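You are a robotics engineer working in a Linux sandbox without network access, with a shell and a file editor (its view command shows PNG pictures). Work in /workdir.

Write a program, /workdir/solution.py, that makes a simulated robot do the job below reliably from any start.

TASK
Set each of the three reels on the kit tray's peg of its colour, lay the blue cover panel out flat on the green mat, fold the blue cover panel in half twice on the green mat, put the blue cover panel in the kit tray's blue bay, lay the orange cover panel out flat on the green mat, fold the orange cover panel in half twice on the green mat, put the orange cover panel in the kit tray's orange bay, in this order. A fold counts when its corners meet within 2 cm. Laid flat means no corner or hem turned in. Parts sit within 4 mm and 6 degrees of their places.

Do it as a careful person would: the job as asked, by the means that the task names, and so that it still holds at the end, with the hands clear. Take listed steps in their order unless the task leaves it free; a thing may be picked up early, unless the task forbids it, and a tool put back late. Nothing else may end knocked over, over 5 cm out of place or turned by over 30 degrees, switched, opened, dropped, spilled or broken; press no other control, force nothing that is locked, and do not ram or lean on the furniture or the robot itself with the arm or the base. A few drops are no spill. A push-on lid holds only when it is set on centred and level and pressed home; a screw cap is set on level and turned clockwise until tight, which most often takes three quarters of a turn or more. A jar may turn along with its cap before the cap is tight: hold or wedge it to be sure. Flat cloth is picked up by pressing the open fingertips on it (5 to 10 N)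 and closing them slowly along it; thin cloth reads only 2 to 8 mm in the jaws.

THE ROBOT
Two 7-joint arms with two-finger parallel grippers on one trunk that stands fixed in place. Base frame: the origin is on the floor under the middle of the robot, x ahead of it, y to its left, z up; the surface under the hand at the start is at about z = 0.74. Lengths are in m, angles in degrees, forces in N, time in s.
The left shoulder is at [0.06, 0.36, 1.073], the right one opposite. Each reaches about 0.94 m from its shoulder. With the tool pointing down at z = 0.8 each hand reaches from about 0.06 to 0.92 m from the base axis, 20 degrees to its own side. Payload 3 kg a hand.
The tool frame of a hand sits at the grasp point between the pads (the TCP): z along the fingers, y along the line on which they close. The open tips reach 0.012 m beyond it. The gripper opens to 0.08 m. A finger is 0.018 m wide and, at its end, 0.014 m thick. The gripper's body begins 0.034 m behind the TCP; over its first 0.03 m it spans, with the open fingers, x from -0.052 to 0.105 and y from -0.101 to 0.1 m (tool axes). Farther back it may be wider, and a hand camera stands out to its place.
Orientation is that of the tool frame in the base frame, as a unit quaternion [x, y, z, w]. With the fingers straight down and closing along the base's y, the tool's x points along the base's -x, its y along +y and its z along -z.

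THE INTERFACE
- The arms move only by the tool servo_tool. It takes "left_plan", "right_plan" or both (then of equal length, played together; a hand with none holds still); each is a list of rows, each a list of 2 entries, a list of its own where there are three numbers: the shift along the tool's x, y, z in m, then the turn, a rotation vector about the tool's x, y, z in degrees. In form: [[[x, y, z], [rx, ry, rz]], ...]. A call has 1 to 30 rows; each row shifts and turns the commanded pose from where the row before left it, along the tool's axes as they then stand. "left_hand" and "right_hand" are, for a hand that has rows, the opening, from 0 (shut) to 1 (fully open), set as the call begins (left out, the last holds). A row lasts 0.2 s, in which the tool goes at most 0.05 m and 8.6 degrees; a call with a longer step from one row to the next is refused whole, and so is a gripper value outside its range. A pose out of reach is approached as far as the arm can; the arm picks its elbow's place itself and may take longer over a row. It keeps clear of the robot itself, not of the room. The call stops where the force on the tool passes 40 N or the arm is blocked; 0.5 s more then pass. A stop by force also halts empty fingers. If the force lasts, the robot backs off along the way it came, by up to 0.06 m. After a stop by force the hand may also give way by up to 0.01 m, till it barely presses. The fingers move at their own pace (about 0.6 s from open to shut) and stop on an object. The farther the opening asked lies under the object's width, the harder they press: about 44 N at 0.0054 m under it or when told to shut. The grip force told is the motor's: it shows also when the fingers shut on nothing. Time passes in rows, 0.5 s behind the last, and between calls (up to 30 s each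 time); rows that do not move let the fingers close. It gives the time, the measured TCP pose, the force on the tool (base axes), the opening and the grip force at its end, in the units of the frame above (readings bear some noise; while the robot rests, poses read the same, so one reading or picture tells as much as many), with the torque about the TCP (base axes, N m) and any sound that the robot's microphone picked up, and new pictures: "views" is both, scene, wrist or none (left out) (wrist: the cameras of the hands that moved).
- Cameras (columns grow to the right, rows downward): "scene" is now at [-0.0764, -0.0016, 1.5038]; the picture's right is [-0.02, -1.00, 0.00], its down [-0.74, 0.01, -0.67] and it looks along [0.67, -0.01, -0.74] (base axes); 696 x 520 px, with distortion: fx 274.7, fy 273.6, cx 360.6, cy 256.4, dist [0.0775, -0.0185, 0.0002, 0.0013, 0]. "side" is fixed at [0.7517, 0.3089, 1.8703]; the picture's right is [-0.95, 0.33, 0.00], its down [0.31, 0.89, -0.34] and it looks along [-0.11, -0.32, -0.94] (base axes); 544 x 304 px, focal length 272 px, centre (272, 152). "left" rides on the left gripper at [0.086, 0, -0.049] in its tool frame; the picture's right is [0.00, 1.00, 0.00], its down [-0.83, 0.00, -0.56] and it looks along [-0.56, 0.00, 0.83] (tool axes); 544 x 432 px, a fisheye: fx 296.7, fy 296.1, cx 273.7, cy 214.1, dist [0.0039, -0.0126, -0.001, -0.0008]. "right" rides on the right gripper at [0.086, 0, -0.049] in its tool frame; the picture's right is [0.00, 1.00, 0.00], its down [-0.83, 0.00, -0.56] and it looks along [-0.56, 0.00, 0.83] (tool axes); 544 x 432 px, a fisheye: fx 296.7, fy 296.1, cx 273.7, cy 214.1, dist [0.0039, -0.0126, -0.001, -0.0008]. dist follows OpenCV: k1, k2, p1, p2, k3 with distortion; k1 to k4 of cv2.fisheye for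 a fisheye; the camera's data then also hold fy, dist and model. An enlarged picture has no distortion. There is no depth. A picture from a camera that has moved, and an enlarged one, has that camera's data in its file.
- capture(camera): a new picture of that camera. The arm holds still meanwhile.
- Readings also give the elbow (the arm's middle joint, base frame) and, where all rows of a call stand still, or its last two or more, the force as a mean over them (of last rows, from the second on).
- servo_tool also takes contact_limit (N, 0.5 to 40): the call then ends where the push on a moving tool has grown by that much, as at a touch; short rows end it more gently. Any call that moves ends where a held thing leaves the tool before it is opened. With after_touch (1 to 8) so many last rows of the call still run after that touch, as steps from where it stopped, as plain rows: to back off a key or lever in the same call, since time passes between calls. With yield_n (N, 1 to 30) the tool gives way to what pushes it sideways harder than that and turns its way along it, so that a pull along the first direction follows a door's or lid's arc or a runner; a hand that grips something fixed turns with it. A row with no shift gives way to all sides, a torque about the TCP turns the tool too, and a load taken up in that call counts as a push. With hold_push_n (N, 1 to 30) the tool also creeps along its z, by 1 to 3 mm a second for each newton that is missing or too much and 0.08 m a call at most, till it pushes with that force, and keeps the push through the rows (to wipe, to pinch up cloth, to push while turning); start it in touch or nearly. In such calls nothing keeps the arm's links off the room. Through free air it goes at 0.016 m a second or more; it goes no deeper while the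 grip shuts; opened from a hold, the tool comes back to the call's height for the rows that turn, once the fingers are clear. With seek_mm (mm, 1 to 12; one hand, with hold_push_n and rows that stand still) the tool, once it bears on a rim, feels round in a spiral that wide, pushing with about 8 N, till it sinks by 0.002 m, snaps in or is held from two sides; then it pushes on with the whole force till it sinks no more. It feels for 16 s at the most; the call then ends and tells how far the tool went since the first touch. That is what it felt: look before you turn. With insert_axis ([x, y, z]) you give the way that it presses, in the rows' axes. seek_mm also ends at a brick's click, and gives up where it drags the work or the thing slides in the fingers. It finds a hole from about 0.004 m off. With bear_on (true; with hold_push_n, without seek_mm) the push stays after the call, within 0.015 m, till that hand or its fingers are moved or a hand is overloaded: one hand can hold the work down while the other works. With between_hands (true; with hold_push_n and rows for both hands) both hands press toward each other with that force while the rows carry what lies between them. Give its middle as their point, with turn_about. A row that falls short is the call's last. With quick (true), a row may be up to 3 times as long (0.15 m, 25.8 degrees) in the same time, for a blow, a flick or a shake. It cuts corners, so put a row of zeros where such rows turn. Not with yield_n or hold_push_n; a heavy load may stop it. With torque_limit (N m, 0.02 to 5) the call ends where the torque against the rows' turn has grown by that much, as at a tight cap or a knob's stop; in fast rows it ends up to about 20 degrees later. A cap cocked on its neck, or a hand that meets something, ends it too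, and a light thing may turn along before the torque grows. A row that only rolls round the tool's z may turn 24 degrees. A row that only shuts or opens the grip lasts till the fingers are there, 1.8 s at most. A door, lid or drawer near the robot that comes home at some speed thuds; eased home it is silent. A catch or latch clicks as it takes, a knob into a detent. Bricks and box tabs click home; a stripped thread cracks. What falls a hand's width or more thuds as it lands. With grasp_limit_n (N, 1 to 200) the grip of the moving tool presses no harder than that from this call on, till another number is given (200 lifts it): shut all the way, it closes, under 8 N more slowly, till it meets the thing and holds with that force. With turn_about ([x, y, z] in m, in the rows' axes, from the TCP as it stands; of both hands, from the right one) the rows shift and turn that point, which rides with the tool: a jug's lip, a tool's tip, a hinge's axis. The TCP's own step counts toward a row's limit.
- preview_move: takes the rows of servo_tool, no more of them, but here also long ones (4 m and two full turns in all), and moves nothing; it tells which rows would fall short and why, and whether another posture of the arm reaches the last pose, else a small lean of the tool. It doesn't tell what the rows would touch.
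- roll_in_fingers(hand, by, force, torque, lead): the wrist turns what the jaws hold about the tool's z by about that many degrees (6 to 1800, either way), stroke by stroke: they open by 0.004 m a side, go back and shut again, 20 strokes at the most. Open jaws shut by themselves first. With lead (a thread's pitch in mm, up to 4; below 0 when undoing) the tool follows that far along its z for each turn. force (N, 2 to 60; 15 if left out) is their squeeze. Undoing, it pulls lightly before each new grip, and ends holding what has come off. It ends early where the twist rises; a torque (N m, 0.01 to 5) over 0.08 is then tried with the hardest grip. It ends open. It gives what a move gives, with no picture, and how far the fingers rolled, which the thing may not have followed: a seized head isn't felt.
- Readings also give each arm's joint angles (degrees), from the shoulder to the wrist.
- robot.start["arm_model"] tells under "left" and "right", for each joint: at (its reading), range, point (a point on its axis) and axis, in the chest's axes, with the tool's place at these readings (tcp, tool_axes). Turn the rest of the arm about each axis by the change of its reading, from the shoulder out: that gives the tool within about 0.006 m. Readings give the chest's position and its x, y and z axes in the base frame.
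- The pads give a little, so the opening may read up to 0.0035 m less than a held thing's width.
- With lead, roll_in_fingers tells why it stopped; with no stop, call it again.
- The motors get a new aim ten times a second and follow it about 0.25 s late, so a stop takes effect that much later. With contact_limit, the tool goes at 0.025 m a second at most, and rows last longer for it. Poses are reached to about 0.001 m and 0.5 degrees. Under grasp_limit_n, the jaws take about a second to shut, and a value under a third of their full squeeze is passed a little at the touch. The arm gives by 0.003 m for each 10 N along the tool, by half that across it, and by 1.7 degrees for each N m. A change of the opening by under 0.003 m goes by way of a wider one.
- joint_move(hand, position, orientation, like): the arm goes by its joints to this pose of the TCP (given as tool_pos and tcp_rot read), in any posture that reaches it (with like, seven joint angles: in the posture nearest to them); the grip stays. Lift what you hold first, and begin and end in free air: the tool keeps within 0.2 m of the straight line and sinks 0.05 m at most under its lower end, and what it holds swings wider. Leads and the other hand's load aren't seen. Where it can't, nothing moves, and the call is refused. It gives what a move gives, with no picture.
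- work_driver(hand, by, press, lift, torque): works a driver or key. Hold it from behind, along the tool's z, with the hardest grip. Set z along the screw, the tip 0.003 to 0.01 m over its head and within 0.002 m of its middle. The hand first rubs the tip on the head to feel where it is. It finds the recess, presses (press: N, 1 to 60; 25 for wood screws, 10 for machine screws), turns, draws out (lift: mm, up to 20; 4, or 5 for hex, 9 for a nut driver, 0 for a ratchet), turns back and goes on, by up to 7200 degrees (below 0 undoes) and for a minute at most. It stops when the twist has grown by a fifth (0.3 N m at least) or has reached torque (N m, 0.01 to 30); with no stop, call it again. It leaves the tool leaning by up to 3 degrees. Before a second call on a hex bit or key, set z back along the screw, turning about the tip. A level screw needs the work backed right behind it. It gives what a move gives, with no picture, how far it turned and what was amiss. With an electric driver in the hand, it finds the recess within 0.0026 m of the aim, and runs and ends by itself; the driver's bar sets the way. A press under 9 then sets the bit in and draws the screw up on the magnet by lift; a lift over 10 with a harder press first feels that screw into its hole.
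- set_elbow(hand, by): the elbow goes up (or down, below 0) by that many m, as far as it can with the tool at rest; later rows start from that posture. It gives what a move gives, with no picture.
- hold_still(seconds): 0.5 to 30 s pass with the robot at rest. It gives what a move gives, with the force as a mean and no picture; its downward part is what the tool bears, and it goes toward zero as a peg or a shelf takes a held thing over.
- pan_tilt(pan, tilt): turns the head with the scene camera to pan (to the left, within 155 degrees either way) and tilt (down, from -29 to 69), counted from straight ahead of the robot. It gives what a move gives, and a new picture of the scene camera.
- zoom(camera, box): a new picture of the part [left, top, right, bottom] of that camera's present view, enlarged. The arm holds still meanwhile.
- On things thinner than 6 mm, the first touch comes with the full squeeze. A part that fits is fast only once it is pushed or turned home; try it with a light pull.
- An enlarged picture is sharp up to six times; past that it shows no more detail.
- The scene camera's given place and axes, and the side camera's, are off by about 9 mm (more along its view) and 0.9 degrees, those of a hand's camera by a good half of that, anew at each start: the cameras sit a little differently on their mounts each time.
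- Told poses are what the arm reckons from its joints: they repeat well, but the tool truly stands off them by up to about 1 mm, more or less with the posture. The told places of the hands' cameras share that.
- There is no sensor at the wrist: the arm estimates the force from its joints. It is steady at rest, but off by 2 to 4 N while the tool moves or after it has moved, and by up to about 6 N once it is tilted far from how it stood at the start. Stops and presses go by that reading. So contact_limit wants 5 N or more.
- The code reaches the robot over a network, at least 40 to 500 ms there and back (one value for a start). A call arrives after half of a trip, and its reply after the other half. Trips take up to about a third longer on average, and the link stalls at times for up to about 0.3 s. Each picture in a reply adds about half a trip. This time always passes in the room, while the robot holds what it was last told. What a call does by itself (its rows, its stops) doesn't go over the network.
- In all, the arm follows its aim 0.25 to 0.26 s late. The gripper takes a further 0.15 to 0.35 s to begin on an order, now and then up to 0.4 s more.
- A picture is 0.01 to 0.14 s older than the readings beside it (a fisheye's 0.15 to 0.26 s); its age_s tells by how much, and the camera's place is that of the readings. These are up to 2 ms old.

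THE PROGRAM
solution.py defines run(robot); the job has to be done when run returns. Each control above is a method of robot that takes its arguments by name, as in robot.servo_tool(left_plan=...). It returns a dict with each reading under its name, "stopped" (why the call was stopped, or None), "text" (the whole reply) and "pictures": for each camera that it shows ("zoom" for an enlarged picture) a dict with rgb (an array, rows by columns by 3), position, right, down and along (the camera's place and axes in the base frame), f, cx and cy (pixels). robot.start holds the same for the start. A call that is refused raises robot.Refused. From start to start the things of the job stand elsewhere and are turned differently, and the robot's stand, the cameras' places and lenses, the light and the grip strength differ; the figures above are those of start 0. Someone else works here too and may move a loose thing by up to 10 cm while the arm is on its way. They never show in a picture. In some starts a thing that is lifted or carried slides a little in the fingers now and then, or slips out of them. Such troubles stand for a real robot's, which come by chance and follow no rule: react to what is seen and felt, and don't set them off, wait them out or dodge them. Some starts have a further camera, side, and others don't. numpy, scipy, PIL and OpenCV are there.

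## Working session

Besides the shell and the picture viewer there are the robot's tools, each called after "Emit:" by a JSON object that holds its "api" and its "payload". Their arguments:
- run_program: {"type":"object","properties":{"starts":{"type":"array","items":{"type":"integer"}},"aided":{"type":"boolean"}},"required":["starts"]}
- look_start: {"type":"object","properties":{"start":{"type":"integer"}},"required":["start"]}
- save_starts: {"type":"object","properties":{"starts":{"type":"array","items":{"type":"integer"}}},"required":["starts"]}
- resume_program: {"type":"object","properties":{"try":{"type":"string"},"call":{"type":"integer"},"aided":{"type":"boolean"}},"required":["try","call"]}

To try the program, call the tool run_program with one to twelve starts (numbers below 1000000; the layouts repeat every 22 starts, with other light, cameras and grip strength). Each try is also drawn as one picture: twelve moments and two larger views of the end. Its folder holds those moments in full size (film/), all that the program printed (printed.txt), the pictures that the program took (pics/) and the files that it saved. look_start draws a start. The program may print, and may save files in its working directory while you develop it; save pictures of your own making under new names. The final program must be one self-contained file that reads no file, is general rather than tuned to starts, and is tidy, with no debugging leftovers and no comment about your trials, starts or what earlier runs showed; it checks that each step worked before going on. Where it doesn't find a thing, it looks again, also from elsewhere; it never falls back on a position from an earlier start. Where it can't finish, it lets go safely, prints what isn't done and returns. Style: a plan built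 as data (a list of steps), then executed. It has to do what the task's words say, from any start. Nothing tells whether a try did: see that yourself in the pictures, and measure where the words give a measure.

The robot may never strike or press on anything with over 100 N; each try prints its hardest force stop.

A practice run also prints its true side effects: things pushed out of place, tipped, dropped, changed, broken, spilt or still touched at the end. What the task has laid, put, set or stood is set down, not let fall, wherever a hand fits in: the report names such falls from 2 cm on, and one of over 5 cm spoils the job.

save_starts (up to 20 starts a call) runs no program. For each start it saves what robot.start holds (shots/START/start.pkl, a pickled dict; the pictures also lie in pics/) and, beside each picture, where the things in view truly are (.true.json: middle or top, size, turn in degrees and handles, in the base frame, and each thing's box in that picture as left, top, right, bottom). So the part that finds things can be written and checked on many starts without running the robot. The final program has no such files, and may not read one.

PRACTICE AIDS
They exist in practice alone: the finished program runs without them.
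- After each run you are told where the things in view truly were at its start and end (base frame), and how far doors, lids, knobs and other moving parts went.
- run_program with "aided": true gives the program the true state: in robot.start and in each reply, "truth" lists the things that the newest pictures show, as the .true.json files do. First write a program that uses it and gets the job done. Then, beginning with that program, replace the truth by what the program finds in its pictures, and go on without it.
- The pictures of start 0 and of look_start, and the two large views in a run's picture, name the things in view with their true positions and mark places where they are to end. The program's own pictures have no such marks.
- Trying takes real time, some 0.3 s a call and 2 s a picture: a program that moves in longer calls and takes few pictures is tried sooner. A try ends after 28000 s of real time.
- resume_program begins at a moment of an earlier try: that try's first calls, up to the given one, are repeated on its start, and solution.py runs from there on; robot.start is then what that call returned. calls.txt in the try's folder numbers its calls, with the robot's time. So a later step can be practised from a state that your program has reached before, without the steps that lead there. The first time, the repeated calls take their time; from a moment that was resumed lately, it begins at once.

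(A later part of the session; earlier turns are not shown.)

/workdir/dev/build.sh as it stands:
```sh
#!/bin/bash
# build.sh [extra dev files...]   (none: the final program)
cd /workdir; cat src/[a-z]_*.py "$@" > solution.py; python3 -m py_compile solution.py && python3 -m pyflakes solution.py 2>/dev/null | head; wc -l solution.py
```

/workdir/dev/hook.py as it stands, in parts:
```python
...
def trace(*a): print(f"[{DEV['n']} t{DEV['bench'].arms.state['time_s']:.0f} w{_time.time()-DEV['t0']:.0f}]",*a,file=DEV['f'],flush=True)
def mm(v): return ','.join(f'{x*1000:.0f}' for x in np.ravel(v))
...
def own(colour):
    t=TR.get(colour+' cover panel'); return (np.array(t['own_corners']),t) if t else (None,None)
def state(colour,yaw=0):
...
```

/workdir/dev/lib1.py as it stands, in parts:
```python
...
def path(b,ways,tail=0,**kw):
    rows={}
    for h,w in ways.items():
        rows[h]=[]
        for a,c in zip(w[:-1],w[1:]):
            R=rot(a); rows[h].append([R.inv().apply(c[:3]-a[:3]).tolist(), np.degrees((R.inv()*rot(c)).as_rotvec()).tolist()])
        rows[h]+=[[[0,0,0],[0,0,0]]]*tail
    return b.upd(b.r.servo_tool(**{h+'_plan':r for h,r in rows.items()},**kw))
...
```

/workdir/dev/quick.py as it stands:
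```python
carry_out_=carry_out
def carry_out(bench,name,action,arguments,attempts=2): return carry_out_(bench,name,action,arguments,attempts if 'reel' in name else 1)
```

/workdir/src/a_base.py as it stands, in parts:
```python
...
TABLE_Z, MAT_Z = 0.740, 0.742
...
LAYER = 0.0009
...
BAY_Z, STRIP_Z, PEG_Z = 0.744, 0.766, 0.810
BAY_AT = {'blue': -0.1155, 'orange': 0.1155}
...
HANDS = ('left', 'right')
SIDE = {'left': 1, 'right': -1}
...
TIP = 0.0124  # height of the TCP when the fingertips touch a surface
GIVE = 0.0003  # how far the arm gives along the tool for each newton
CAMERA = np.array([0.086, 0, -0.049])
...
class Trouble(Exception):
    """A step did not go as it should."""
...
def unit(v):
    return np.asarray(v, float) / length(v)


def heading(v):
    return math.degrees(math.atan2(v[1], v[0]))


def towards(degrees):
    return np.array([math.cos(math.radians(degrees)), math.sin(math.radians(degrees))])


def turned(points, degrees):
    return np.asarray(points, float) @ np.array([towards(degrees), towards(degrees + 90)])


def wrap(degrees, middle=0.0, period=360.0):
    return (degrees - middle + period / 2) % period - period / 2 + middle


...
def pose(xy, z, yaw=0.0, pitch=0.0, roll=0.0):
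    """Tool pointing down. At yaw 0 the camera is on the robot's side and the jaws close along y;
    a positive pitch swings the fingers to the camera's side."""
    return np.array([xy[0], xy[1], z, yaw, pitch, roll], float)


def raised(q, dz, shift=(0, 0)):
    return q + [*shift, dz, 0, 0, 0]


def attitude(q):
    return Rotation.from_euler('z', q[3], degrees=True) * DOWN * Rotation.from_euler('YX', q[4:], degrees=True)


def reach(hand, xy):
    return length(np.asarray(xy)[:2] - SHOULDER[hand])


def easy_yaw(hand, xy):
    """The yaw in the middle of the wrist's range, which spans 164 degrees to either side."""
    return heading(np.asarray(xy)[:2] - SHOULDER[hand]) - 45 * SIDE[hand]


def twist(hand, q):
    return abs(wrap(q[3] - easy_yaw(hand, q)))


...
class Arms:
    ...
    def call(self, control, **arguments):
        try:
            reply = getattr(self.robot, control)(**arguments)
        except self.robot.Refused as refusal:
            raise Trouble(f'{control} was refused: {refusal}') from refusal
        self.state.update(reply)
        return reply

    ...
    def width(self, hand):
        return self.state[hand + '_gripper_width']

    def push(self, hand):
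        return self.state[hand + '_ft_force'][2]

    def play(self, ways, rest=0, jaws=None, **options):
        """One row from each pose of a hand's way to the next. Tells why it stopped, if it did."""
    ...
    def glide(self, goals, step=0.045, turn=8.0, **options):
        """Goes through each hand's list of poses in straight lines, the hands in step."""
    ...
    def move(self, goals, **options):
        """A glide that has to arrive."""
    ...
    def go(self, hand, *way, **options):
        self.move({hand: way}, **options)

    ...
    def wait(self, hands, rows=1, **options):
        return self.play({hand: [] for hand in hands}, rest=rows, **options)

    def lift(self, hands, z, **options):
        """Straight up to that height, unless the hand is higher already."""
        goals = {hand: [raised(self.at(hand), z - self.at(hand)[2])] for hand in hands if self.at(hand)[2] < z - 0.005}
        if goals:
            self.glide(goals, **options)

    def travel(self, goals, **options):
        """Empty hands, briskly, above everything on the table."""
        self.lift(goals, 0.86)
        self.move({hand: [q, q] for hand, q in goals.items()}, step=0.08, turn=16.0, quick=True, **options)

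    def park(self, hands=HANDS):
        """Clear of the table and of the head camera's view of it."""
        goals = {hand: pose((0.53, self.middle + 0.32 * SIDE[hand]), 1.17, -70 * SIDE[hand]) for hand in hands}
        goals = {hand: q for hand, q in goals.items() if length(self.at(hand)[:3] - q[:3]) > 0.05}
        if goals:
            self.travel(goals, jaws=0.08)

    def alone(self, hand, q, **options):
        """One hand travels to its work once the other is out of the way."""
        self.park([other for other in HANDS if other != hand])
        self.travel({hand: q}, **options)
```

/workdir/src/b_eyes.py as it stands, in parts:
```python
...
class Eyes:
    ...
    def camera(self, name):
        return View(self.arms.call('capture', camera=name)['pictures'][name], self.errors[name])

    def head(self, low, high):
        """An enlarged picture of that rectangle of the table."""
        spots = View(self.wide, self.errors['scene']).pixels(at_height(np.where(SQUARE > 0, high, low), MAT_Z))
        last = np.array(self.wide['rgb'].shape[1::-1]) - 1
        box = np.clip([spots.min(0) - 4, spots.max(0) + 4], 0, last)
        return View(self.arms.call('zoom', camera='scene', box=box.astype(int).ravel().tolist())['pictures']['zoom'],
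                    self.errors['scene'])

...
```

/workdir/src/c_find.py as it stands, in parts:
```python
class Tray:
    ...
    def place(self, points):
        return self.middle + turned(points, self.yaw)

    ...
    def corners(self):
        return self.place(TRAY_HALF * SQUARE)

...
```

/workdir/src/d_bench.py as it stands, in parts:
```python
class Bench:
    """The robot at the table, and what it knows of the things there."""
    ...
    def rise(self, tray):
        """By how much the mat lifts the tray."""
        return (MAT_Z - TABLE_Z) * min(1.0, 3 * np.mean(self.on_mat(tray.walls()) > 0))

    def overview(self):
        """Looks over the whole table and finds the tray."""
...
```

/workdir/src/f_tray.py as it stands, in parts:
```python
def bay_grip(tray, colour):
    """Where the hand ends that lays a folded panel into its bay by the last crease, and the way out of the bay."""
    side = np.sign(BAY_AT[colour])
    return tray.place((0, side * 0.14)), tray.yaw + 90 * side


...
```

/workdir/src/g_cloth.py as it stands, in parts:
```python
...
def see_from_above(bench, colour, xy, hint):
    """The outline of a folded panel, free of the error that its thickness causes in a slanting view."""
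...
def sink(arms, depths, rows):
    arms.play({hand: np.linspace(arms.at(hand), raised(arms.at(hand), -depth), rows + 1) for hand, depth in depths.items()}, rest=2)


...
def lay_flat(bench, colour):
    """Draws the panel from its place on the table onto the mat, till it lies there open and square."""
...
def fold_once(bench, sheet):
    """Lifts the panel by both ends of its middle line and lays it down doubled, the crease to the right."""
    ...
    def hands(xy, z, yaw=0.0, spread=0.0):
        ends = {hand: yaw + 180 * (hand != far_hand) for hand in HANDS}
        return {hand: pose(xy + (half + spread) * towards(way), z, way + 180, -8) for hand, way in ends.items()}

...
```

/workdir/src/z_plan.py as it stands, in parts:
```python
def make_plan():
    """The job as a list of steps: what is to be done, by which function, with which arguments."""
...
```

```bash
cd /workdir && cat > dev/x1.py <<'EOF'


VAR = {0.6659: 0, 0.6409: 1, 0.5927: 2, 0.5776: 3, 0.5211: 4, 0.5643: 5, 0.5245: 6, 0.6151: 7, 0.6556: 8, 0.5004: 9, 0.5286: 10, 0.554: 11}
def mom(arms,h): return attitude(arms.at(h)).inv().apply(arms.state[h+'_moment'])[0]
def tip_height(pitch): a=math.radians(abs(pitch)); return TIP*math.cos(a)+0.009*math.sin(a)
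def press(arms, touches, jaws, force):
    arms.move({hand: [raised(q, 0.05), raised(q, 0.02)] for hand, q in touches.items()}, jaws=jaws)
    if 'left' in touches and reach('left', touches['left']) < 0.57 and arms.state['left_elbow'][2] > 1.28:
        arms.call('set_elbow', hand='left', by=1.25 - arms.state['left_elbow'][2])
    arms.move({hand: [raised(q, 0.007), raised(q, 0.002)] for hand, q in touches.items()})
    m0={h:(mom(arms,h),arms.push(h)) for h in touches}
    sink(arms, {hand: arms.at(hand)[2] - q[2] + force * GIVE for hand, q in touches.items()}, 5)
    for _ in range(2):
        if any(abs(arms.push(hand) - force) > 2.8 for hand in touches):
            sink(arms, {hand: np.clip((force - arms.push(hand)) * GIVE, -0.001, 0.002) for hand in touches}, 2)
    trace('press',hands(),' '.join(f'M{h[0]} {m0[h][0]:.2f}>{mom(arms,h):.2f} F0 {m0[h][1]:.1f} roll {arms.at(h)[5]:.2f}' for h in touches))
def peek(bench,tag,colour='blue',yaw=0,cam=None,at=None):
    if cam: bench.eyes.camera(cam)
    else: c=bench.mat if at is None else at; bench.eyes.head(c-0.2,c+0.2)
    s=state(colour,yaw); trace(tag,s); print(tag,s)
def scoop2(bench, edges, inward, depth, roll):
    arms, jaws = bench.arms, depth + 0.009
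    def at(gap):
        return {hand: pose(xy + (depth - gap / 2) * towards(inward), MAT_Z + tip_height(pitch) + (jaws / 2 + 0.007) * math.sin(math.radians(roll)),
                           yaw, pitch, -np.sign(towards(yaw + 90) @ towards(inward)) * roll) for hand, (xy, yaw, pitch) in edges.items()}
    if len(edges)==1: arms.park([h for h in HANDS if h not in edges])
    arms.travel({hand: raised(q, 0.11, -0.05*(len(edges)-1)*towards(q[3])) for hand, q in at(jaws).items()}, jaws=jaws)
    press(arms, at(jaws), jaws, 8)
    bench.picked.update(at(0))
    gaps = np.linspace(jaws, 0, round(jaws / 0.009) + 1)
    for before, gap in zip(gaps[:-1], gaps[1:]):
        if arms.play({hand: [at(before)[hand], at(gap)[hand]] for hand in edges}, rest=1, jaws=gap, grasp_limit_n=200) and gap > 0:
            sink(arms, {hand: np.clip((8 - arms.push(hand)) * GIVE, 0, 0.002) for hand in edges}, 3)
    arms.wait(edges, 2, jaws=0)
    trace('scoop',hands()); print('scoop',*(f'{arms.width(h)*1000:.1f}' for h in edges))
    if not all(0.0008 < arms.width(h) < 0.012 for h in edges):
        raise Trouble('the fingers did not get hold of the cloth')
def iron(bench, a, b, layers, spots, force=14):
    arms=bench.arms; yaw=wrap(heading(b-a)+90, easy_yaw('right',a),180); z=MAT_Z+TIP+layers*LAYER
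    arms.alone('right', pose(a+(b-a)*0.5+spots[0]*unit(b-a),0.86,yaw), jaws=0.08)
    for s in spots:
        q=pose((a+b)/2+s*unit(b-a),z,yaw)
        arms.glide({'right':[raised(q,0.022),raised(q,0.022),raised(q,0.008),raised(q,0.003),q,raised(q,-force*GIVE)]},rest=2)
        trace('pat',hands())
        arms.glide({'right':[raised(q,0.022)]})
def zigzag(bench, colour, sheet, two=True, depth=0.046, inside=0.020):
    arms=bench.arms; u=towards(sheet.yaw); n=towards(sheet.yaw+90); corner=sheet.corners[2]
    gap=0.131
    lead='left' if two else 'right'
    e={lead:(sheet.edge(corner-0.05*u-inside*n,sheet.yaw), sheet.yaw-90*SIDE[lead], 0)}
    if two: e['right']=(e['left'][0]-gap*n, sheet.yaw+90, -18)
    scoop2(bench,e,sheet.yaw+180,depth,1.7)
    for h in e: bench.eyes.camera(h)
    C,_=own(colour); trace('gripped',*(mm([*turned(c[:2]-arms.at(lead)[:2],-sheet.yaw),c[2]-.742]) for c in C))
    hold=turned(e[lead][0]-corner,-sheet.yaw)-(depth,0)
    def both(xy,path,**k):
        arms.move({h:[pose(xy+(-x,0)-(0,gap*(two and h=='right')),MAT_Z+0.012+z,-90*SIDE[h],e[h][2]) for x,z in path] for h in e},**k)
    here=arms.at(lead)[:2]; start=np.array([bench.mat[0]+0.075,here[1]])
    both(here,[(0.01,0.06)],step=0.025)
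    both(start,[(-0.03,0.2),(-0.06,0.26)],step=0.025,rest=2); bench.eyes.camera(lead)
    C,_=own(colour); trace('hang',*(mm([*(c[:2]-arms.at(lead)[:2]),c[2]-arms.at(lead)[2]]) for c in C))
    both(start,[(-0.02,0.215),(0.07,0.17),(0.19,0.075),(0.13,0.10)],step=0.025); bench.eyes.camera(lead)
    C,_=own(colour); trace('flipped',*(mm([*(c[:2]-start),c[2]-.742]) for c in C))
    K=C[np.argsort(C[:,2])[:2],:2].mean(0); goal=K+hold
    both(goal,[(0.092,0.10),(0.047,0.07),(0.012,0.025),(0,0.012)],step=0.025); bench.eyes.camera(lead)
    C,_=own(colour); trace('placed',*(mm([*(c[:2]-K),c[2]-.742]) for c in C))
    both(goal,[(-0.028,0.012)],step=0.01,jaws=0.06)
    bench.picked.clear(); arms.lift(e,0.86)
    return K-(0.07,0.085)
def stow2(bench, colour, packet, depth=0.04, lean=30):
    arms=bench.arms; bench.overview()
    end, out = bay_grip(bench.tray, colour); way=packet.yaw+180
    edge = packet.edge(packet.middle, way)
    quarter = min((90, -90), key=lambda q: max(twist('right', pose(edge, 0, way + q)), twist('right', pose(end, 0, out + q))))
    scoop2(bench, {'right':(edge, way+quarter, 0)}, way + 180, depth, 2.4)
    peek(bench,' held',colour,0,'right')
    F, held = 0.137 - depth, arms.at('right'); sg=np.sign(quarter)
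    at = lambda back, up, roll=0: pose(end - back * towards(out), BAY_Z + bench.rise(bench.tray) + 0.02 + up, out + quarter, 0, -sg*roll)
    high = 0.84 + F
    arms.go('right', pose(held[:2] - 0.01 * towards(way), 0.80, held[3]), pose(held[:2] - 0.06 * towards(way), high, held[3]), step=0.025)
    peek(bench,' hang',colour,0)
    arms.go('right', at(0.06,high-0.764,lean), step=0.025)
    trace('lean',attitude(arms.at('right')).apply((0,0,1))[:2]@towards(out))
    arms.go('right', at(0.065,0.09,lean), step=0.02); peek(bench,' over',colour,out,at=end)
    arms.go('right', at(0.03,0.055,lean), at(0.008,0.022,lean/2), at(0, 0), step=0.015); peek(bench,' down',colour,out,'right')
    arms.go('right', raised(at(0, 0), 0, 0.018 * towards(out)), step=0.01, jaws=0.045)
    bench.picked.clear()
    arms.lift(['right'], 0.86)
    see_from_above(bench, colour, bench.tray.place((0, BAY_AT[colour])), out)
def run(robot):
    global INSET,AIM
    V=VAR.get(robot.start['left_tool_pos'][0],0); print('variant',V)
    INSET,AIM=0.0175,([-0.001,0.0015][V%2],0.002)
    bench=Bench(robot)
    for step in make_plan()[:4]: carry_out(bench,*step)
    try:
        sheet=lay_flat(bench,'blue'); fold_once(bench,sheet)
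        sheet=see_from_above(bench,'blue',bench.mat+(0,0.02),0)
        if V>=4:
            n=towards(sheet.yaw+90); r=sheet.edge(sheet.middle,sheet.yaw-90)+0.011*n; u=towards(sheet.yaw)
            iron(bench,r-0.14*u,r+0.14*u,2,(-0.085,-0.054,-0.023,0.023,0.054,0.085))
            sheet=see_from_above(bench,'blue',bench.mat+(0,0.02),0)
        mid=zigzag(bench,'blue',sheet,two=V<9,inside=0.02 if V<9 else 0.06)
        packet=see_from_above(bench,'blue',mid,0)
        stow2(bench,'blue',packet,lean=[0,30,30][V%3])
    except Trouble as t: print('TROUBLE',t)
EOF
python3 - <<'EOF'
import sys; sys.path.insert(0,'dev')
exec(open('src/a_base.py').read())
for out in (0,):
  for quarter in (90,-90):
    sg=np.sign(quarter); q=pose((0,0),0,out+quarter,0,-sg*30); print(quarter, attitude(q).apply((0,0,1)).round(2))
print(attitude(pose((0,0),0,90,-18)).apply((0,0,1)).round(2), attitude(pose((0,0),0,90,0)).apply(CAMERA).round(3))
EOF
```

```text
90 [-0.5   0.   -0.87]
-90 [-0.5  -0.   -0.87]
[ 0.    0.31 -0.95] [-0.    -0.086  0.049]
```

```bash
cd /workdir && dev/build.sh dev/hook.py dev/quick.py dev/x1.py
```

```text
1207 solution.py
```

Emit:
{"api": "run_program", "payload": {"starts": [18,40,62,84,106,128,150,172,194,216,238,260], "aided": true}}

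```text
start 18: the program ran to its end; ended at 247 s after 171 calls; force stops 0; side effects: none; picture: runs/047_start18/film.png
truly, at the start (base frame, m): kit tray middle [0.573, -0.461, 0.775], turned 93.0 degrees; orange thread reel middle [0.721, -0.237, 0.765], turned -95.0 degrees; blue thread reel middle [0.789, -0.08, 0.765], turned 156.0 degrees; elastic reel middle [0.707, -0.064, 0.757], turned -94.0 degrees; blue cover panel middle [0.401, 0.231, 0.738], its own corners [[0.272, 0.398, 0.693], [0.281, 0.058, 0.713], [0.547, 0.068, 0.742], [0.524, 0.409, 0.741]], 98% lying open; green mat top [0.49, -0.085, 0.742], turned -90.0 degrees; kit tray's blue bay top [0.688, -0.454, 0.744], turned 93.0 degrees; orange cover panel middle [0.664, 0.266, 0.741], its own corners [[0.789, 0.074, 0.74], [0.827, 0.413, 0.74], [0.548, 0.452, 0.741], [0.51, 0.113, 0.743]], 100% lying open; kit tray's orange bay top [0.458, -0.467, 0.744], turned 93.0 degrees
truly, at the end (base frame, m): kit tray middle [0.572, -0.461, 0.775], turned 93.0 degrees; orange thread reel middle [0.567, -0.383, 0.791], turned -102.0 degrees; blue thread reel middle [0.577, -0.54, 0.791], turned 154.0 degrees; elastic reel middle [0.572, -0.462, 0.783], turned -48.0 degrees; blue cover panel middle [0.691, -0.462, 0.754], its own corners [[0.668, -0.558, 0.745], [0.661, -0.533, 0.744], [0.643, -0.535, 0.744], [0.621, -0.54, 0.744]], 24% lying open; green mat top [0.49, -0.085, 0.742], turned -90.0 degrees; kit tray's blue bay top [0.688, -0.455, 0.744], turned 93.0 degrees; orange cover panel middle [0.764, 0.301, 0.74], its own corners [[0.911, 0.126, 0.74], [0.907, 0.467, 0.74], [0.625, 0.471, 0.741], [0.63, 0.13, 0.74]], 100% lying open; kit tray's orange bay top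 [0.457, -0.468, 0.744], turned 93.0 degrees
truly, parts that move: top grey cabinet drawer slides from 0 (shut) to 315 (open) mm: 0 at the start, 0 to 0 on the way, 0 at the end
variant 0
set reel 2 of 3 on its peg: the hand met something on its way to the black reel
b H near -8,4 far -8,0 ang 0.0 top12
scoop 2.2 1.9
b Q MAX 35 10,7,2 15,-10,0 -10,-1,2 -13,5,15 top24
scoop 3.2
 held Q MAX 37 4,9,1 17,-12,0 -7,-2,1 -13,6,12 top30
 hang Q MAX 61 -15,12,48 -12,-9,53 -1,-7,81 28,5,91 top207
 over Q MAX 41 10,-18,3 8,4,2 7,10,12 -25,4,8 top126
 down Q MAX 43 13,-19,4 12,7,2 -1,9,3 -24,4,2 top40
b Q MAX 50 19,-18,3 13,8,2 -5,7,2 -27,3,2 top44

start 40: the program ran to its end; ended at 148 s after 101 calls; force stops 0; side effects: sk blue is still touched; picture: runs/047_start40/film.png
truly, at the start (base frame, m): kit tray middle [0.573, -0.461, 0.775], turned 93.0 degrees; orange thread reel middle [0.721, -0.237, 0.765], turned -95.0 degrees; blue thread reel middle [0.789, -0.08, 0.765], turned 156.0 degrees; elastic reel middle [0.707, -0.064, 0.757], turned -94.0 degrees; blue cover panel middle [0.401, 0.231, 0.738], its own corners [[0.272, 0.398, 0.693], [0.281, 0.058, 0.713], [0.547, 0.068, 0.742], [0.524, 0.409, 0.741]], 98% lying open; green mat top [0.49, -0.085, 0.742], turned -90.0 degrees; kit tray's blue bay top [0.688, -0.454, 0.744], turned 93.0 degrees; orange cover panel middle [0.664, 0.266, 0.741], its own corners [[0.789, 0.074, 0.74], [0.827, 0.413, 0.74], [0.548, 0.452, 0.741], [0.51, 0.113, 0.743]], 100% lying open; kit tray's orange bay top [0.458, -0.467, 0.744], turned 93.0 degrees
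truly, at the end (base frame, m): kit tray middle [0.573, -0.46, 0.775], turned 93.0 degrees; orange thread reel middle [0.748, -0.269, 0.758], turned -140.0 degrees; blue thread reel middle [0.578, -0.539, 0.791], turned 154.0 degrees; elastic reel middle [0.574, -0.46, 0.783], turned 6.0 degrees; blue cover panel middle [0.495, -0.087, 0.742], its own corners [[0.342, 0.083, 0.742], [0.356, -0.255, 0.742], [0.638, -0.253, 0.742], [0.624, 0.088, 0.744]], 100% lying open; green mat top [0.49, -0.085, 0.742], turned -90.0 degrees; kit tray's blue bay top [0.689, -0.454, 0.744], turned 93.0 degrees; orange cover panel middle [0.766, 0.3, 0.74], its own corners [[0.917, 0.127, 0.74], [0.905, 0.469, 0.74], [0.623, 0.466, 0.741], [0.635, 0.126, 0.74]], 100% lying open; kit tray's orange bay top [0.458, -0.467, 0.744], turned 93.0 degrees
truly, parts that move: top grey cabinet drawer slides from 0 (shut) to 315 (open) mm: 0 at the start, 0 to 0 on the way, 0 at the end
variant 1
set reel 1 of 3 on its peg: a move was stopped in row 7 (right hand): the held thing left the tool; the commanded pose is now the measured one
set reel 3 of 3 on its peg: no reel is to be seen on the table
set reel 3 of 3 on its peg: no reel is to be seen on the table
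TROUBLE the fingers did not get hold of the cloth

start 62: the program ran to its end; ended at 233 s after 162 calls; force stops 0; side effects: none; picture: runs/047_start62/film.png
truly, at the start (base frame, m): kit tray middle [0.573, -0.461, 0.775], turned 93.0 degrees; orange thread reel middle [0.721, -0.237, 0.765], turned -95.0 degrees; blue thread reel middle [0.789, -0.08, 0.765], turned 156.0 degrees; elastic reel middle [0.707, -0.064, 0.757], turned -94.0 degrees; blue cover panel middle [0.401, 0.231, 0.738], its own corners [[0.272, 0.398, 0.693], [0.281, 0.058, 0.713], [0.547, 0.068, 0.742], [0.524, 0.409, 0.741]], 98% lying open; green mat top [0.49, -0.085, 0.742], turned -90.0 degrees; kit tray's blue bay top [0.688, -0.454, 0.744], turned 93.0 degrees; orange cover panel middle [0.664, 0.266, 0.741], its own corners [[0.789, 0.074, 0.74], [0.827, 0.413, 0.74], [0.548, 0.452, 0.741], [0.51, 0.113, 0.743]], 100% lying open; kit tray's orange bay top [0.458, -0.467, 0.744], turned 93.0 degrees
truly, at the end (base frame, m): kit tray middle [0.573, -0.461, 0.775], turned 93.0 degrees; orange thread reel middle [0.568, -0.383, 0.791], turned -102.0 degrees; blue thread reel middle [0.577, -0.539, 0.791], turned 153.0 degrees; elastic reel middle [0.574, -0.462, 0.783], turned 10.0 degrees; blue cover panel middle [0.674, -0.468, 0.756], its own corners [[0.641, -0.55, 0.744], [0.622, -0.516, 0.744], [0.619, -0.552, 0.759], [0.624, -0.547, 0.764]], 21% lying open; green mat top [0.49, -0.085, 0.742], turned -90.0 degrees; kit tray's blue bay top [0.689, -0.454, 0.744], turned 93.0 degrees; orange cover panel middle [0.766, 0.299, 0.74], its own corners [[0.918, 0.127, 0.74], [0.905, 0.468, 0.74], [0.623, 0.464, 0.741], [0.636, 0.125, 0.74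]], 100% lying open; kit tray's orange bay top [0.458, -0.468, 0.744], turned 93.0 degrees
truly, parts that move: top grey cabinet drawer slides from 0 (shut) to 315 (open) mm: 0 at the start, 0 to 0 on the way, 0 at the end
variant 2
b H near -9,4 far -9,1 ang -0.2 top12
scoop 2.3 3.0
b Q MAX 21 5,9,0 7,-7,4 -6,-2,8 -7,0,14 top25
scoop 11.0
 held Q MAX 26 -2,14,0 10,-9,2 -3,-4,8 -4,-1,14 top28
 hang Q MAX 81 -22,21,56 -14,-13,44 -6,2,72 43,-10,93 top200
 over Q MAX 58 26,-14,2 6,19,2 -6,-10,10 -25,5,24 top120
 down Q MAX 39 11,-12,2 -6,23,2 -6,-10,19 1,-2,20 top51
b Q MAX 39 14,-10,2 -3,25,2 -8,-10,17 -3,-6,22 top40

start 84: the program ran to its end; ended at 264 s after 170 calls; force stops 0; side effects: none; picture: runs/047_start84/film.png
truly, at the start (base frame, m): kit tray middle [0.573, -0.461, 0.775], turned 93.0 degrees; orange thread reel middle [0.721, -0.237, 0.765], turned -95.0 degrees; blue thread reel middle [0.789, -0.08, 0.765], turned 156.0 degrees; elastic reel middle [0.707, -0.064, 0.757], turned -94.0 degrees; blue cover panel middle [0.401, 0.231, 0.738], its own corners [[0.272, 0.398, 0.693], [0.281, 0.058, 0.713], [0.547, 0.068, 0.742], [0.524, 0.409, 0.741]], 98% lying open; green mat top [0.49, -0.085, 0.742], turned -90.0 degrees; kit tray's blue bay top [0.688, -0.454, 0.744], turned 93.0 degrees; orange cover panel middle [0.664, 0.266, 0.741], its own corners [[0.789, 0.074, 0.74], [0.827, 0.413, 0.74], [0.548, 0.452, 0.741], [0.51, 0.113, 0.743]], 100% lying open; kit tray's orange bay top [0.458, -0.467, 0.744], turned 93.0 degrees
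truly, at the end (base frame, m): kit tray middle [0.574, -0.461, 0.775], turned 93.0 degrees; orange thread reel middle [0.57, -0.384, 0.791], turned -102.0 degrees; blue thread reel middle [0.579, -0.539, 0.791], turned 152.0 degrees; elastic reel middle [0.574, -0.461, 0.783], turned 5.0 degrees; blue cover panel middle [0.692, -0.459, 0.758], its own corners [[0.681, -0.559, 0.744], [0.644, -0.534, 0.744], [0.648, -0.524, 0.746], [0.624, -0.521, 0.757]], 23% lying open; green mat top [0.49, -0.085, 0.742], turned -90.0 degrees; kit tray's blue bay top [0.689, -0.455, 0.744], turned 93.0 degrees; orange cover panel middle [0.767, 0.299, 0.74], its own corners [[0.919, 0.127, 0.74], [0.905, 0.468, 0.74], [0.623, 0.464, 0.741], [0.637, 0.124, 0.74]], 100% lying open; kit tray's orange bay top [0.458, -0.468, 0.744], turned 93.0 degrees
truly, parts that move: top grey cabinet drawer slides from 0 (shut) to 315 (open) mm: 0 at the start, 0 to 0 on the way, 0 at the end
variant 3
set reel 3 of 3 on its peg: the jaws missed the blue reel
b H near -6,6 far -5,0 ang 0.4 top14
scoop 3.0 2.7
b Q MAX 32 7,11,0 13,-6,0 -10,2,1 -12,-7,18 top27
scoop 9.6
 held Q MAX 27 3,13,0 14,-9,0 -9,2,1 -8,-6,15 top31
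 hang Q MAX 69 -3,23,52 -14,5,40 -14,-1,65 30,-26,83 top200
 over Q MAX 64 21,-25,2 -3,-1,2 11,10,8 -28,16,4 top121
 down Q MAX 66 28,-26,2 -6,1,2 1,11,3 -22,14,19 top42
b Q MAX 70 30,-26,2 -5,1,2 -1,11,4 -24,15,15 top50

start 106: the program ran to its end; ended at 347 s after 179 calls; force stops 0; side effects: none; picture: runs/047_start106/film.png
truly, at the start (base frame, m): kit tray middle [0.573, -0.461, 0.775], turned 93.0 degrees; orange thread reel middle [0.721, -0.237, 0.765], turned -95.0 degrees; blue thread reel middle [0.789, -0.08, 0.765], turned 156.0 degrees; elastic reel middle [0.707, -0.064, 0.757], turned -94.0 degrees; blue cover panel middle [0.401, 0.231, 0.738], its own corners [[0.272, 0.398, 0.693], [0.281, 0.058, 0.713], [0.547, 0.068, 0.742], [0.524, 0.409, 0.741]], 98% lying open; green mat top [0.49, -0.085, 0.742], turned -90.0 degrees; kit tray's blue bay top [0.688, -0.454, 0.744], turned 93.0 degrees; orange cover panel middle [0.664, 0.266, 0.741], its own corners [[0.789, 0.074, 0.74], [0.827, 0.413, 0.74], [0.548, 0.452, 0.741], [0.51, 0.113, 0.743]], 100% lying open; kit tray's orange bay top [0.458, -0.467, 0.744], turned 93.0 degrees
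truly, at the end (base frame, m): kit tray middle [0.572, -0.459, 0.775], turned 93.0 degrees; orange thread reel middle [0.568, -0.381, 0.791], turned -103.0 degrees; blue thread reel middle [0.576, -0.537, 0.791], turned 154.0 degrees; elastic reel middle [0.573, -0.458, 0.783], turned 6.0 degrees; blue cover panel middle [0.681, -0.456, 0.757], its own corners [[0.668, -0.494, 0.746], [0.645, -0.516, 0.744], [0.634, -0.536, 0.763], [0.615, -0.513, 0.765]], 24% lying open; green mat top [0.49, -0.085, 0.742], turned -90.0 degrees; kit tray's blue bay top [0.687, -0.452, 0.744], turned 93.0 degrees; orange cover panel middle [0.765, 0.3, 0.74], its own corners [[0.916, 0.127, 0.74], [0.906, 0.468, 0.74], [0.624, 0.467, 0.741], [0.634, 0.127, 0.74]], 100% lying open; kit tray's orange bay top [0.457, -0.466, 0.744], turned 93.0 degrees
truly, parts that move: top grey cabinet drawer slides from 0 (shut) to 315 (open) mm: 0 at the start, 0 to 0 on the way, 0 at the end
variant 4
b H near -11,6 far -12,2 ang -1.8 top22
b H near -12,5 far -12,3 ang -1.8 top11
scoop 2.0 2.9
b Q MAX 27 -2,18,2 7,-7,1 -0,-8,2 -4,-3,6 top33
scoop 10.8
 held Q MAX 29 -7,18,2 7,-7,0 1,-7,2 -2,-3,6 top30
 hang Q MAX 53 -20,18,50 -4,-5,41 6,3,62 17,-17,63 top202
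 over H near -25,23 far -17,-26 ang -143.1 top117
 down Q MAX 64 32,16,2 5,2,2 -10,-23,25 -27,5,23 top53
b Q MAX 59 29,19,4 4,-1,2 -8,-21,21 -25,3,23 top55

start 128: the program ran to its end; ended at 260 s after 174 calls; force stops 1, the hardest at 40 N; side effects: none; picture: runs/047_start128/film.png
truly, at the start (base frame, m): kit tray middle [0.573, -0.461, 0.775], turned 93.0 degrees; orange thread reel middle [0.721, -0.237, 0.765], turned -95.0 degrees; blue thread reel middle [0.789, -0.08, 0.765], turned 156.0 degrees; elastic reel middle [0.707, -0.064, 0.757], turned -94.0 degrees; blue cover panel middle [0.401, 0.231, 0.738], its own corners [[0.272, 0.398, 0.693], [0.281, 0.058, 0.713], [0.547, 0.068, 0.742], [0.524, 0.409, 0.741]], 98% lying open; green mat top [0.49, -0.085, 0.742], turned -90.0 degrees; kit tray's blue bay top [0.688, -0.454, 0.744], turned 93.0 degrees; orange cover panel middle [0.664, 0.266, 0.741], its own corners [[0.789, 0.074, 0.74], [0.827, 0.413, 0.74], [0.548, 0.452, 0.741], [0.51, 0.113, 0.743]], 100% lying open; kit tray's orange bay top [0.458, -0.467, 0.744], turned 93.0 degrees
truly, at the end (base frame, m): kit tray middle [0.573, -0.461, 0.775], turned 93.0 degrees; orange thread reel middle [0.57, -0.383, 0.791], turned -102.0 degrees; blue thread reel middle [0.578, -0.54, 0.791], turned 153.0 degrees; elastic reel middle [0.574, -0.46, 0.783], turned 6.0 degrees; blue cover panel middle [0.682, -0.452, 0.759], its own corners [[0.675, -0.526, 0.746], [0.64, -0.487, 0.746], [0.625, -0.522, 0.771], [0.631, -0.479, 0.768]], 23% lying open; green mat top [0.49, -0.085, 0.742], turned -90.0 degrees; kit tray's blue bay top [0.689, -0.454, 0.744], turned 93.0 degrees; orange cover panel middle [0.76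, 0.302, 0.74], its own corners [[0.902, 0.121, 0.74], [0.909, 0.463, 0.74], [0.627, 0.476, 0.741], [0.622, 0.134, 0.74]], 100% lying open; kit tray's orange bay top [0.458, -0.467, 0.744], turned 93.0 degrees
truly, parts that move: top grey cabinet drawer slides from 0 (shut) to 315 (open) mm: 0 at the start, 0 to 0 on the way, 0 at the end
variant 5
b H near 9,6 far 11,-16 ang 0.4 top15
b H near 10,7 far 11,-20 ang 1.2 top16
scoop 1.8 3.1
b Q MAX 41 16,16,0 6,-7,0 -15,9,11 -8,-17,4 top43
scoop 4.7
 held Q MAX 45 16,17,0 7,-5,0 -12,9,9 -10,-20,3 top43
 hang H near -15,11 far 21,-28 ang -8.6 top210
 over Q MAX 78 41,-19,9 5,20,2 -24,-23,17 -22,22,29 top130
 down Q MAX 66 30,-23,2 -4,16,2 -19,-16,35 -8,22,33 top46
b Q MAX 68 31,-24,4 -2,17,4 -19,-18,29 -10,25,26 top48

start 150: the program ran to its end; ended at 277 s after 185 calls; force stops 1, the hardest at 40 N; side effects: none; picture: runs/047_start150/film.png
truly, at the start (base frame, m): kit tray middle [0.573, -0.46, 0.775], turned 93.0 degrees; orange thread reel middle [0.721, -0.237, 0.765], turned -95.0 degrees; blue thread reel middle [0.789, -0.08, 0.765], turned 156.0 degrees; elastic reel middle [0.707, -0.064, 0.757], turned -94.0 degrees; blue cover panel middle [0.401, 0.231, 0.738], its own corners [[0.272, 0.398, 0.693], [0.281, 0.058, 0.713], [0.547, 0.069, 0.742], [0.524, 0.409, 0.741]], 98% lying open; green mat top [0.49, -0.085, 0.742], turned -90.0 degrees; kit tray's blue bay top [0.689, -0.454, 0.744], turned 93.0 degrees; orange cover panel middle [0.664, 0.266, 0.741], its own corners [[0.789, 0.074, 0.74], [0.827, 0.413, 0.74], [0.547, 0.452, 0.741], [0.51, 0.113, 0.743]], 100% lying open; kit tray's orange bay top [0.458, -0.467, 0.744], turned 93.0 degrees
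truly, at the end (base frame, m): kit tray middle [0.572, -0.463, 0.775], turned 93.0 degrees; orange thread reel middle [0.568, -0.385, 0.791], turned -102.0 degrees; blue thread reel middle [0.578, -0.541, 0.791], turned 154.0 degrees; elastic reel middle [0.572, -0.463, 0.783], turned 5.0 degrees; blue cover panel middle [0.691, -0.447, 0.756], its own corners [[0.663, -0.536, 0.752], [0.633, -0.478, 0.744], [0.622, -0.512, 0.744], [0.629, -0.512, 0.76]], 24% lying open; green mat top [0.49, -0.085, 0.742], turned -90.0 degrees; kit tray's blue bay top [0.688, -0.456, 0.744], turned 93.0 degrees; orange cover panel middle [0.767, 0.299, 0.74], its own corners [[0.917, 0.126, 0.74], [0.907, 0.467, 0.74], [0.625, 0.466, 0.741], [0.636, 0.125, 0.74]], 100% lying open; kit tray's orange bay top [0.457, -0.47, 0.744], turned 93.0 degrees
truly, parts that move: top grey cabinet drawer slides from 0 (shut) to 315 (open) mm: 0 at the start, 0 to 0 on the way, 0 at the end
variant 6
b H near -13,2 far -13,2 ang -2.9 top22
b H near -9,1 far -9,-8 ang -3.1 top15
scoop 2.3 8.6
b Q MAX 37 15,10,1 18,-6,0 -15,1,1 -17,-6,12 top33
scoop 6.6
 held Q MAX 42 10,13,1 22,-8,0 -12,1,1 -18,-5,12 top35
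 hang Q MAX 86 -14,14,32 -21,-20,35 10,6,87 27,-1,104 top215
 over Q MAX 65 28,-29,15 9,27,4 -10,-2,3 -27,5,26 top137
 down Q MAX 65 24,-27,14 -0,31,2 -17,-2,2 -6,-2,16 top53
b Q MAX 66 25,-28,10 -2,32,2 -15,-2,2 -8,-2,18 top50

start 172: the program ran to its end; ended at 291 s after 175 calls; force stops 1, the hardest at 40 N; side effects: none; picture: runs/047_start172/film.png
truly, at the start (base frame, m): kit tray middle [0.573, -0.461, 0.775], turned 93.0 degrees; orange thread reel middle [0.721, -0.237, 0.765], turned -95.0 degrees; blue thread reel middle [0.789, -0.08, 0.765], turned 156.0 degrees; elastic reel middle [0.707, -0.064, 0.757], turned -94.0 degrees; blue cover panel middle [0.401, 0.231, 0.738], its own corners [[0.272, 0.398, 0.693], [0.281, 0.058, 0.713], [0.547, 0.068, 0.742], [0.524, 0.409, 0.741]], 98% lying open; green mat top [0.49, -0.085, 0.742], turned -90.0 degrees; kit tray's blue bay top [0.688, -0.454, 0.744], turned 93.0 degrees; orange cover panel middle [0.664, 0.266, 0.741], its own corners [[0.789, 0.074, 0.74], [0.827, 0.413, 0.74], [0.548, 0.452, 0.741], [0.51, 0.113, 0.743]], 100% lying open; kit tray's orange bay top [0.458, -0.467, 0.744], turned 93.0 degrees
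truly, at the end (base frame, m): kit tray middle [0.574, -0.46, 0.775], turned 93.0 degrees; orange thread reel middle [0.571, -0.382, 0.791], turned -102.0 degrees; blue thread reel middle [0.694, -0.265, 0.758], turned 106.0 degrees; elastic reel middle [0.575, -0.461, 0.783], turned 5.0 degrees; blue cover panel middle [0.679, -0.457, 0.753], its own corners [[0.624, -0.55, 0.744], [0.63, -0.515, 0.744], [0.616, -0.531, 0.744], [0.615, -0.535, 0.753]], 24% lying open; green mat top [0.49, -0.085, 0.742], turned -90.0 degrees; kit tray's blue bay top [0.689, -0.454, 0.744], turned 93.0 degrees; orange cover panel middle [0.766, 0.299, 0.74], its own corners [[0.919, 0.127, 0.74], [0.905, 0.469, 0.74], [0.623, 0.465, 0.741], [0.637, 0.125, 0.74]], 100% lying open; kit tray's orange bay top [0.459, -0.466, 0.744], turned 93.0 degrees
truly, parts that move: top grey cabinet drawer slides from 0 (shut) to 315 (open) mm: 0 at the start, 0 to 0 on the way, 0 at the end
variant 7
set reel 3 of 3 on its peg: a move was stopped in row 14 (right hand): the held thing left the tool; the commanded pose is now the measured one
set reel 3 of 3 on its peg: no reel is to be seen on the table
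b H near -2,13 far -3,-1 ang 2.4 top14
b H near -5,10 far -5,1 ang 2.4 top10
scoop 2.2 2.2
b Q MAX 19 4,11,0 11,-7,0 -7,-3,1 -7,-2,4 top29
scoop 2.5
 held Q MAX 32 -6,16,0 12,-10,0 -4,-4,1 -3,-2,4 top42
 hang Q MAX 39 -12,19,55 -3,-17,46 2,-4,69 13,2,75 top204
 over Q MAX 34 -1,-17,2 10,16,2 2,3,15 -11,-2,19 top120
 down Q MAX 33 -1,-15,2 9,16,2 -5,2,2 -2,-3,14 top38
b Q MAX 36 2,-17,2 10,17,2 -5,2,2 -6,-2,11 top35

start 194: the program ran to its end; ended at 285 s after 177 calls; force stops 3, the hardest at 40 N; side effects: none; picture: runs/047_start194/film.png
truly, at the start (base frame, m): kit tray middle [0.573, -0.46, 0.775], turned 93.0 degrees; orange thread reel middle [0.721, -0.237, 0.765], turned -95.0 degrees; blue thread reel middle [0.789, -0.08, 0.765], turned 156.0 degrees; elastic reel middle [0.707, -0.064, 0.757], turned -94.0 degrees; blue cover panel middle [0.401, 0.231, 0.738], its own corners [[0.272, 0.398, 0.693], [0.281, 0.058, 0.713], [0.547, 0.069, 0.742], [0.524, 0.409, 0.741]], 98% lying open; green mat top [0.49, -0.085, 0.742], turned -90.0 degrees; kit tray's blue bay top [0.689, -0.454, 0.744], turned 93.0 degrees; orange cover panel middle [0.664, 0.266, 0.741], its own corners [[0.789, 0.074, 0.74], [0.827, 0.413, 0.74], [0.547, 0.452, 0.741], [0.51, 0.113, 0.743]], 100% lying open; kit tray's orange bay top [0.458, -0.467, 0.744], turned 93.0 degrees
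truly, at the end (base frame, m): kit tray middle [0.573, -0.461, 0.775], turned 93.0 degrees; orange thread reel middle [0.569, -0.383, 0.791], turned -102.0 degrees; blue thread reel middle [0.579, -0.539, 0.791], turned 154.0 degrees; elastic reel middle [0.574, -0.461, 0.783], turned 5.0 degrees; blue cover panel middle [0.678, -0.461, 0.756], its own corners [[0.668, -0.538, 0.745], [0.657, -0.52, 0.744], [0.628, -0.533, 0.756], [0.628, -0.515, 0.763]], 21% lying open; green mat top [0.49, -0.085, 0.742], turned -90.0 degrees; kit tray's blue bay top [0.689, -0.454, 0.744], turned 93.0 degrees; orange cover panel middle [0.767, 0.3, 0.74], its own corners [[0.918, 0.127, 0.74], [0.906, 0.469, 0.74], [0.624, 0.466, 0.741], [0.636, 0.125, 0.74]], 100% lying open; kit tray's orange bay top [0.458, -0.467, 0.744], turned 93.0 degrees
truly, parts that move: top grey cabinet drawer slides from 0 (shut) to 315 (open) mm: 0 at the start, 0 to 0 on the way, 0 at the end
variant 8
b H near -9,5 far -10,1 ang -2.2 top23
b H near -4,4 far -3,-15 ang -2.6 top22
scoop 3.2 2.0
b Q MAX 34 12,8,0 16,-3,1 -13,5,1 -15,-11,6 top29
scoop 4.2
 held Q MAX 33 10,8,0 17,-4,1 -13,5,1 -15,-10,6 top30
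 hang Q MAX 50 -11,13,56 -9,1,53 5,-0,84 14,-13,91 top204
 over Q MAX 63 29,-9,2 18,5,2 -19,-8,13 -28,11,20 top124
 down Q MAX 50 20,-13,3 11,4,2 -15,-6,16 -16,15,24 top46
b Q MAX 50 22,-13,3 12,6,2 -18,-5,14 -16,13,21 top37

start 216: the program ran to its end; ended at 263 s after 183 calls; force stops 3, the hardest at 40 N; side effects: none; picture: runs/047_start216/film.png
truly, at the start (base frame, m): kit tray middle [0.573, -0.461, 0.775], turned 93.0 degrees; orange thread reel middle [0.721, -0.237, 0.765], turned -95.0 degrees; blue thread reel middle [0.789, -0.08, 0.765], turned 156.0 degrees; elastic reel middle [0.707, -0.064, 0.757], turned -94.0 degrees; blue cover panel middle [0.401, 0.231, 0.738], its own corners [[0.272, 0.398, 0.693], [0.281, 0.058, 0.713], [0.547, 0.068, 0.742], [0.524, 0.409, 0.741]], 98% lying open; green mat top [0.49, -0.085, 0.742], turned -90.0 degrees; kit tray's blue bay top [0.688, -0.454, 0.744], turned 93.0 degrees; orange cover panel middle [0.664, 0.266, 0.741], its own corners [[0.789, 0.074, 0.74], [0.827, 0.413, 0.74], [0.548, 0.452, 0.741], [0.51, 0.113, 0.743]], 100% lying open; kit tray's orange bay top [0.458, -0.467, 0.744], turned 93.0 degrees
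truly, at the end (base frame, m): kit tray middle [0.573, -0.461, 0.775], turned 93.0 degrees; orange thread reel middle [0.568, -0.383, 0.791], turned -102.0 degrees; blue thread reel middle [0.577, -0.539, 0.791], turned 154.0 degrees; elastic reel middle [0.574, -0.461, 0.783], turned 5.0 degrees; blue cover panel middle [0.66, -0.4, 0.76], its own corners [[0.624, -0.531, 0.744], [0.611, -0.237, 0.742], [0.673, -0.298, 0.74], [0.649, -0.504, 0.761]], 30% lying open; green mat top [0.49, -0.085, 0.742], turned -90.0 degrees; kit tray's blue bay top [0.688, -0.454, 0.744], turned 93.0 degrees; orange cover panel middle [0.765, 0.3, 0.74], its own corners [[0.916, 0.127, 0.74], [0.906, 0.468, 0.74], [0.624, 0.467, 0.741], [0.634, 0.127, 0.74]], 100% lying open; kit tray's orange bay top [0.458, -0.467, 0.744], turned 93.0 degrees
truly, parts that move: top grey cabinet drawer slides from 0 (shut) to 315 (open) mm: 0 at the start, 0 to 0 on the way, 0 at the end
variant 9
set reel 1 of 3 on its peg: the jaws missed the orange reel
b H near -13,5 far -13,2 ang -2.7 top24
b H near -8,3 far -7,-10 ang -3.1 top16
scoop 8.9
b F open 0.31 92,105,0 4,2,0 104,53,0 52,20,4 top33
scoop 2.2
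 held F open 0.28 92,105,0 4,2,0 106,53,0 55,16,10 top41
 hang F open 0.19 105,89,69 4,2,5 97,51,0 54,38,115 top206
 over F open 0.26 131,-446,2 120,-152,0 183,-214,-2 156,-424,33 top125
 down F open 0.28 134,-447,2 124,-152,0 183,-214,-2 162,-420,18 top49
b F open 0.3 134,-447,2 121,-153,0 183,-214,-2 159,-420,19 top52

start 238: the program ran to its end; ended at 257 s after 174 calls; force stops 5, the hardest at 40 N; side effects: none; picture: runs/047_start238/film.png
truly, at the start (base frame, m): kit tray middle [0.573, -0.461, 0.775], turned 93.0 degrees; orange thread reel middle [0.721, -0.237, 0.765], turned -95.0 degrees; blue thread reel middle [0.789, -0.08, 0.765], turned 156.0 degrees; elastic reel middle [0.707, -0.064, 0.757], turned -94.0 degrees; blue cover panel middle [0.401, 0.231, 0.738], its own corners [[0.272, 0.398, 0.693], [0.281, 0.058, 0.713], [0.547, 0.068, 0.742], [0.524, 0.409, 0.741]], 98% lying open; green mat top [0.49, -0.085, 0.742], turned -90.0 degrees; kit tray's blue bay top [0.688, -0.454, 0.744], turned 93.0 degrees; orange cover panel middle [0.664, 0.266, 0.741], its own corners [[0.789, 0.074, 0.74], [0.827, 0.413, 0.74], [0.548, 0.452, 0.741], [0.51, 0.113, 0.743]], 100% lying open; kit tray's orange bay top [0.458, -0.467, 0.744], turned 93.0 degrees
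truly, at the end (base frame, m): kit tray middle [0.573, -0.461, 0.775], turned 93.0 degrees; orange thread reel middle [0.569, -0.383, 0.791], turned -102.0 degrees; blue thread reel middle [0.578, -0.538, 0.791], turned 154.0 degrees; elastic reel middle [0.574, -0.461, 0.783], turned 5.0 degrees; blue cover panel middle [0.668, -0.424, 0.761], its own corners [[0.639, -0.536, 0.749], [0.619, -0.26, 0.754], [0.635, -0.494, 0.751], [0.658, -0.489, 0.783]], 27% lying open; green mat top [0.49, -0.085, 0.742], turned -90.0 degrees; kit tray's blue bay top [0.689, -0.454, 0.744], turned 93.0 degrees; orange cover panel middle [0.767, 0.298, 0.74], its own corners [[0.92, 0.127, 0.74], [0.905, 0.469, 0.74], [0.623, 0.463, 0.741], [0.638, 0.124, 0.74]], 100% lying open; kit tray's orange bay top [0.458, -0.467, 0.744], turned 93.0 degrees
truly, parts that move: top grey cabinet drawer slides from 0 (shut) to 315 (open) mm: 0 at the start, 0 to 0 on the way, 0 at the end
variant 10
b H near -8,3 far -8,1 ang -1.0 top12
b H near -9,2 far -9,1 ang -1.0 top11
scoop 9.2
b F open 0.33 101,120,0 -5,37,0 102,104,6 43,71,8 top52
scoop 3.0
 held F open 0.3 102,121,0 -4,37,0 99,107,6 28,72,17 top46
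 hang F open 0.16 14,121,40 -4,37,2 39,120,55 56,48,113 top211
 over F open 0.2 161,-450,3 116,-174,10 151,-413,2 110,-376,44 top138
 down F open 0.25 170,-452,3 128,-173,11 157,-411,2 173,-403,43 top60
b F open 0.27 149,-449,7 129,-173,12 145,-407,9 168,-402,41 top60

start 260: the program ran to its end; ended at 303 s after 172 calls; force stops 1, the hardest at 40 N; side effects: none; picture: runs/047_start260/film.png
truly, at the start (base frame, m): kit tray middle [0.573, -0.461, 0.775], turned 93.0 degrees; orange thread reel middle [0.721, -0.237, 0.765], turned -95.0 degrees; blue thread reel middle [0.789, -0.08, 0.765], turned 156.0 degrees; elastic reel middle [0.707, -0.064, 0.757], turned -94.0 degrees; blue cover panel middle [0.401, 0.231, 0.738], its own corners [[0.272, 0.398, 0.693], [0.281, 0.058, 0.713], [0.547, 0.068, 0.742], [0.524, 0.409, 0.741]], 98% lying open; green mat top [0.49, -0.085, 0.742], turned -90.0 degrees; kit tray's blue bay top [0.688, -0.454, 0.744], turned 93.0 degrees; orange cover panel middle [0.664, 0.266, 0.741], its own corners [[0.789, 0.074, 0.74], [0.827, 0.413, 0.74], [0.548, 0.452, 0.741], [0.51, 0.113, 0.743]], 100% lying open; kit tray's orange bay top [0.458, -0.467, 0.744], turned 93.0 degrees
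truly, at the end (base frame, m): kit tray middle [0.573, -0.46, 0.775], turned 93.0 degrees; orange thread reel middle [0.569, -0.382, 0.791], turned -102.0 degrees; blue thread reel middle [0.578, -0.538, 0.791], turned 153.0 degrees; elastic reel middle [0.573, -0.46, 0.783], turned 8.0 degrees; blue cover panel middle [0.672, -0.433, 0.758], its own corners [[0.703, -0.541, 0.744], [0.726, -0.371, 0.75], [0.725, -0.527, 0.744], [0.637, -0.475, 0.751]], 24% lying open; green mat top [0.49, -0.085, 0.742], turned -90.0 degrees; kit tray's blue bay top [0.689, -0.454, 0.744], turned 93.0 degrees; orange cover panel middle [0.766, 0.298, 0.74], its own corners [[0.916, 0.125, 0.74], [0.907, 0.467, 0.74], [0.625, 0.466, 0.741], [0.634, 0.126, 0.74]], 100% lying open; kit tray's orange bay top [0.458, -0.467, 0.744], turned 93.0 degrees
truly, parts that move: top grey cabinet drawer slides from 0 (shut) to 315 (open) mm: 0 at the start, 0 to 0 on the way, 0 at the end
variant 11
b H near -9,5 far -10,-3 ang -2.0 top23
b H near -3,6 far -3,-16 ang -2.2 top20
scoop 9.1
b F open 0.34 83,107,0 12,-1,0 67,146,6 -1,36,19 top48
scoop 2.6
 held F open 0.32 84,105,0 12,-1,0 66,144,6 4,38,18 top48
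 hang F open 0.13 84,90,132 12,-1,3 72,116,159 103,24,88 top192
 over F open 0.2 179,-438,48 236,-288,7 220,-427,70 122,-403,45 top116
 down F open 0.22 213,-455,16 236,-288,7 233,-440,2 145,-386,11 top60
b F open 0.24 213,-458,2 236,-288,8 235,-444,2 147,-392,9 top61
```

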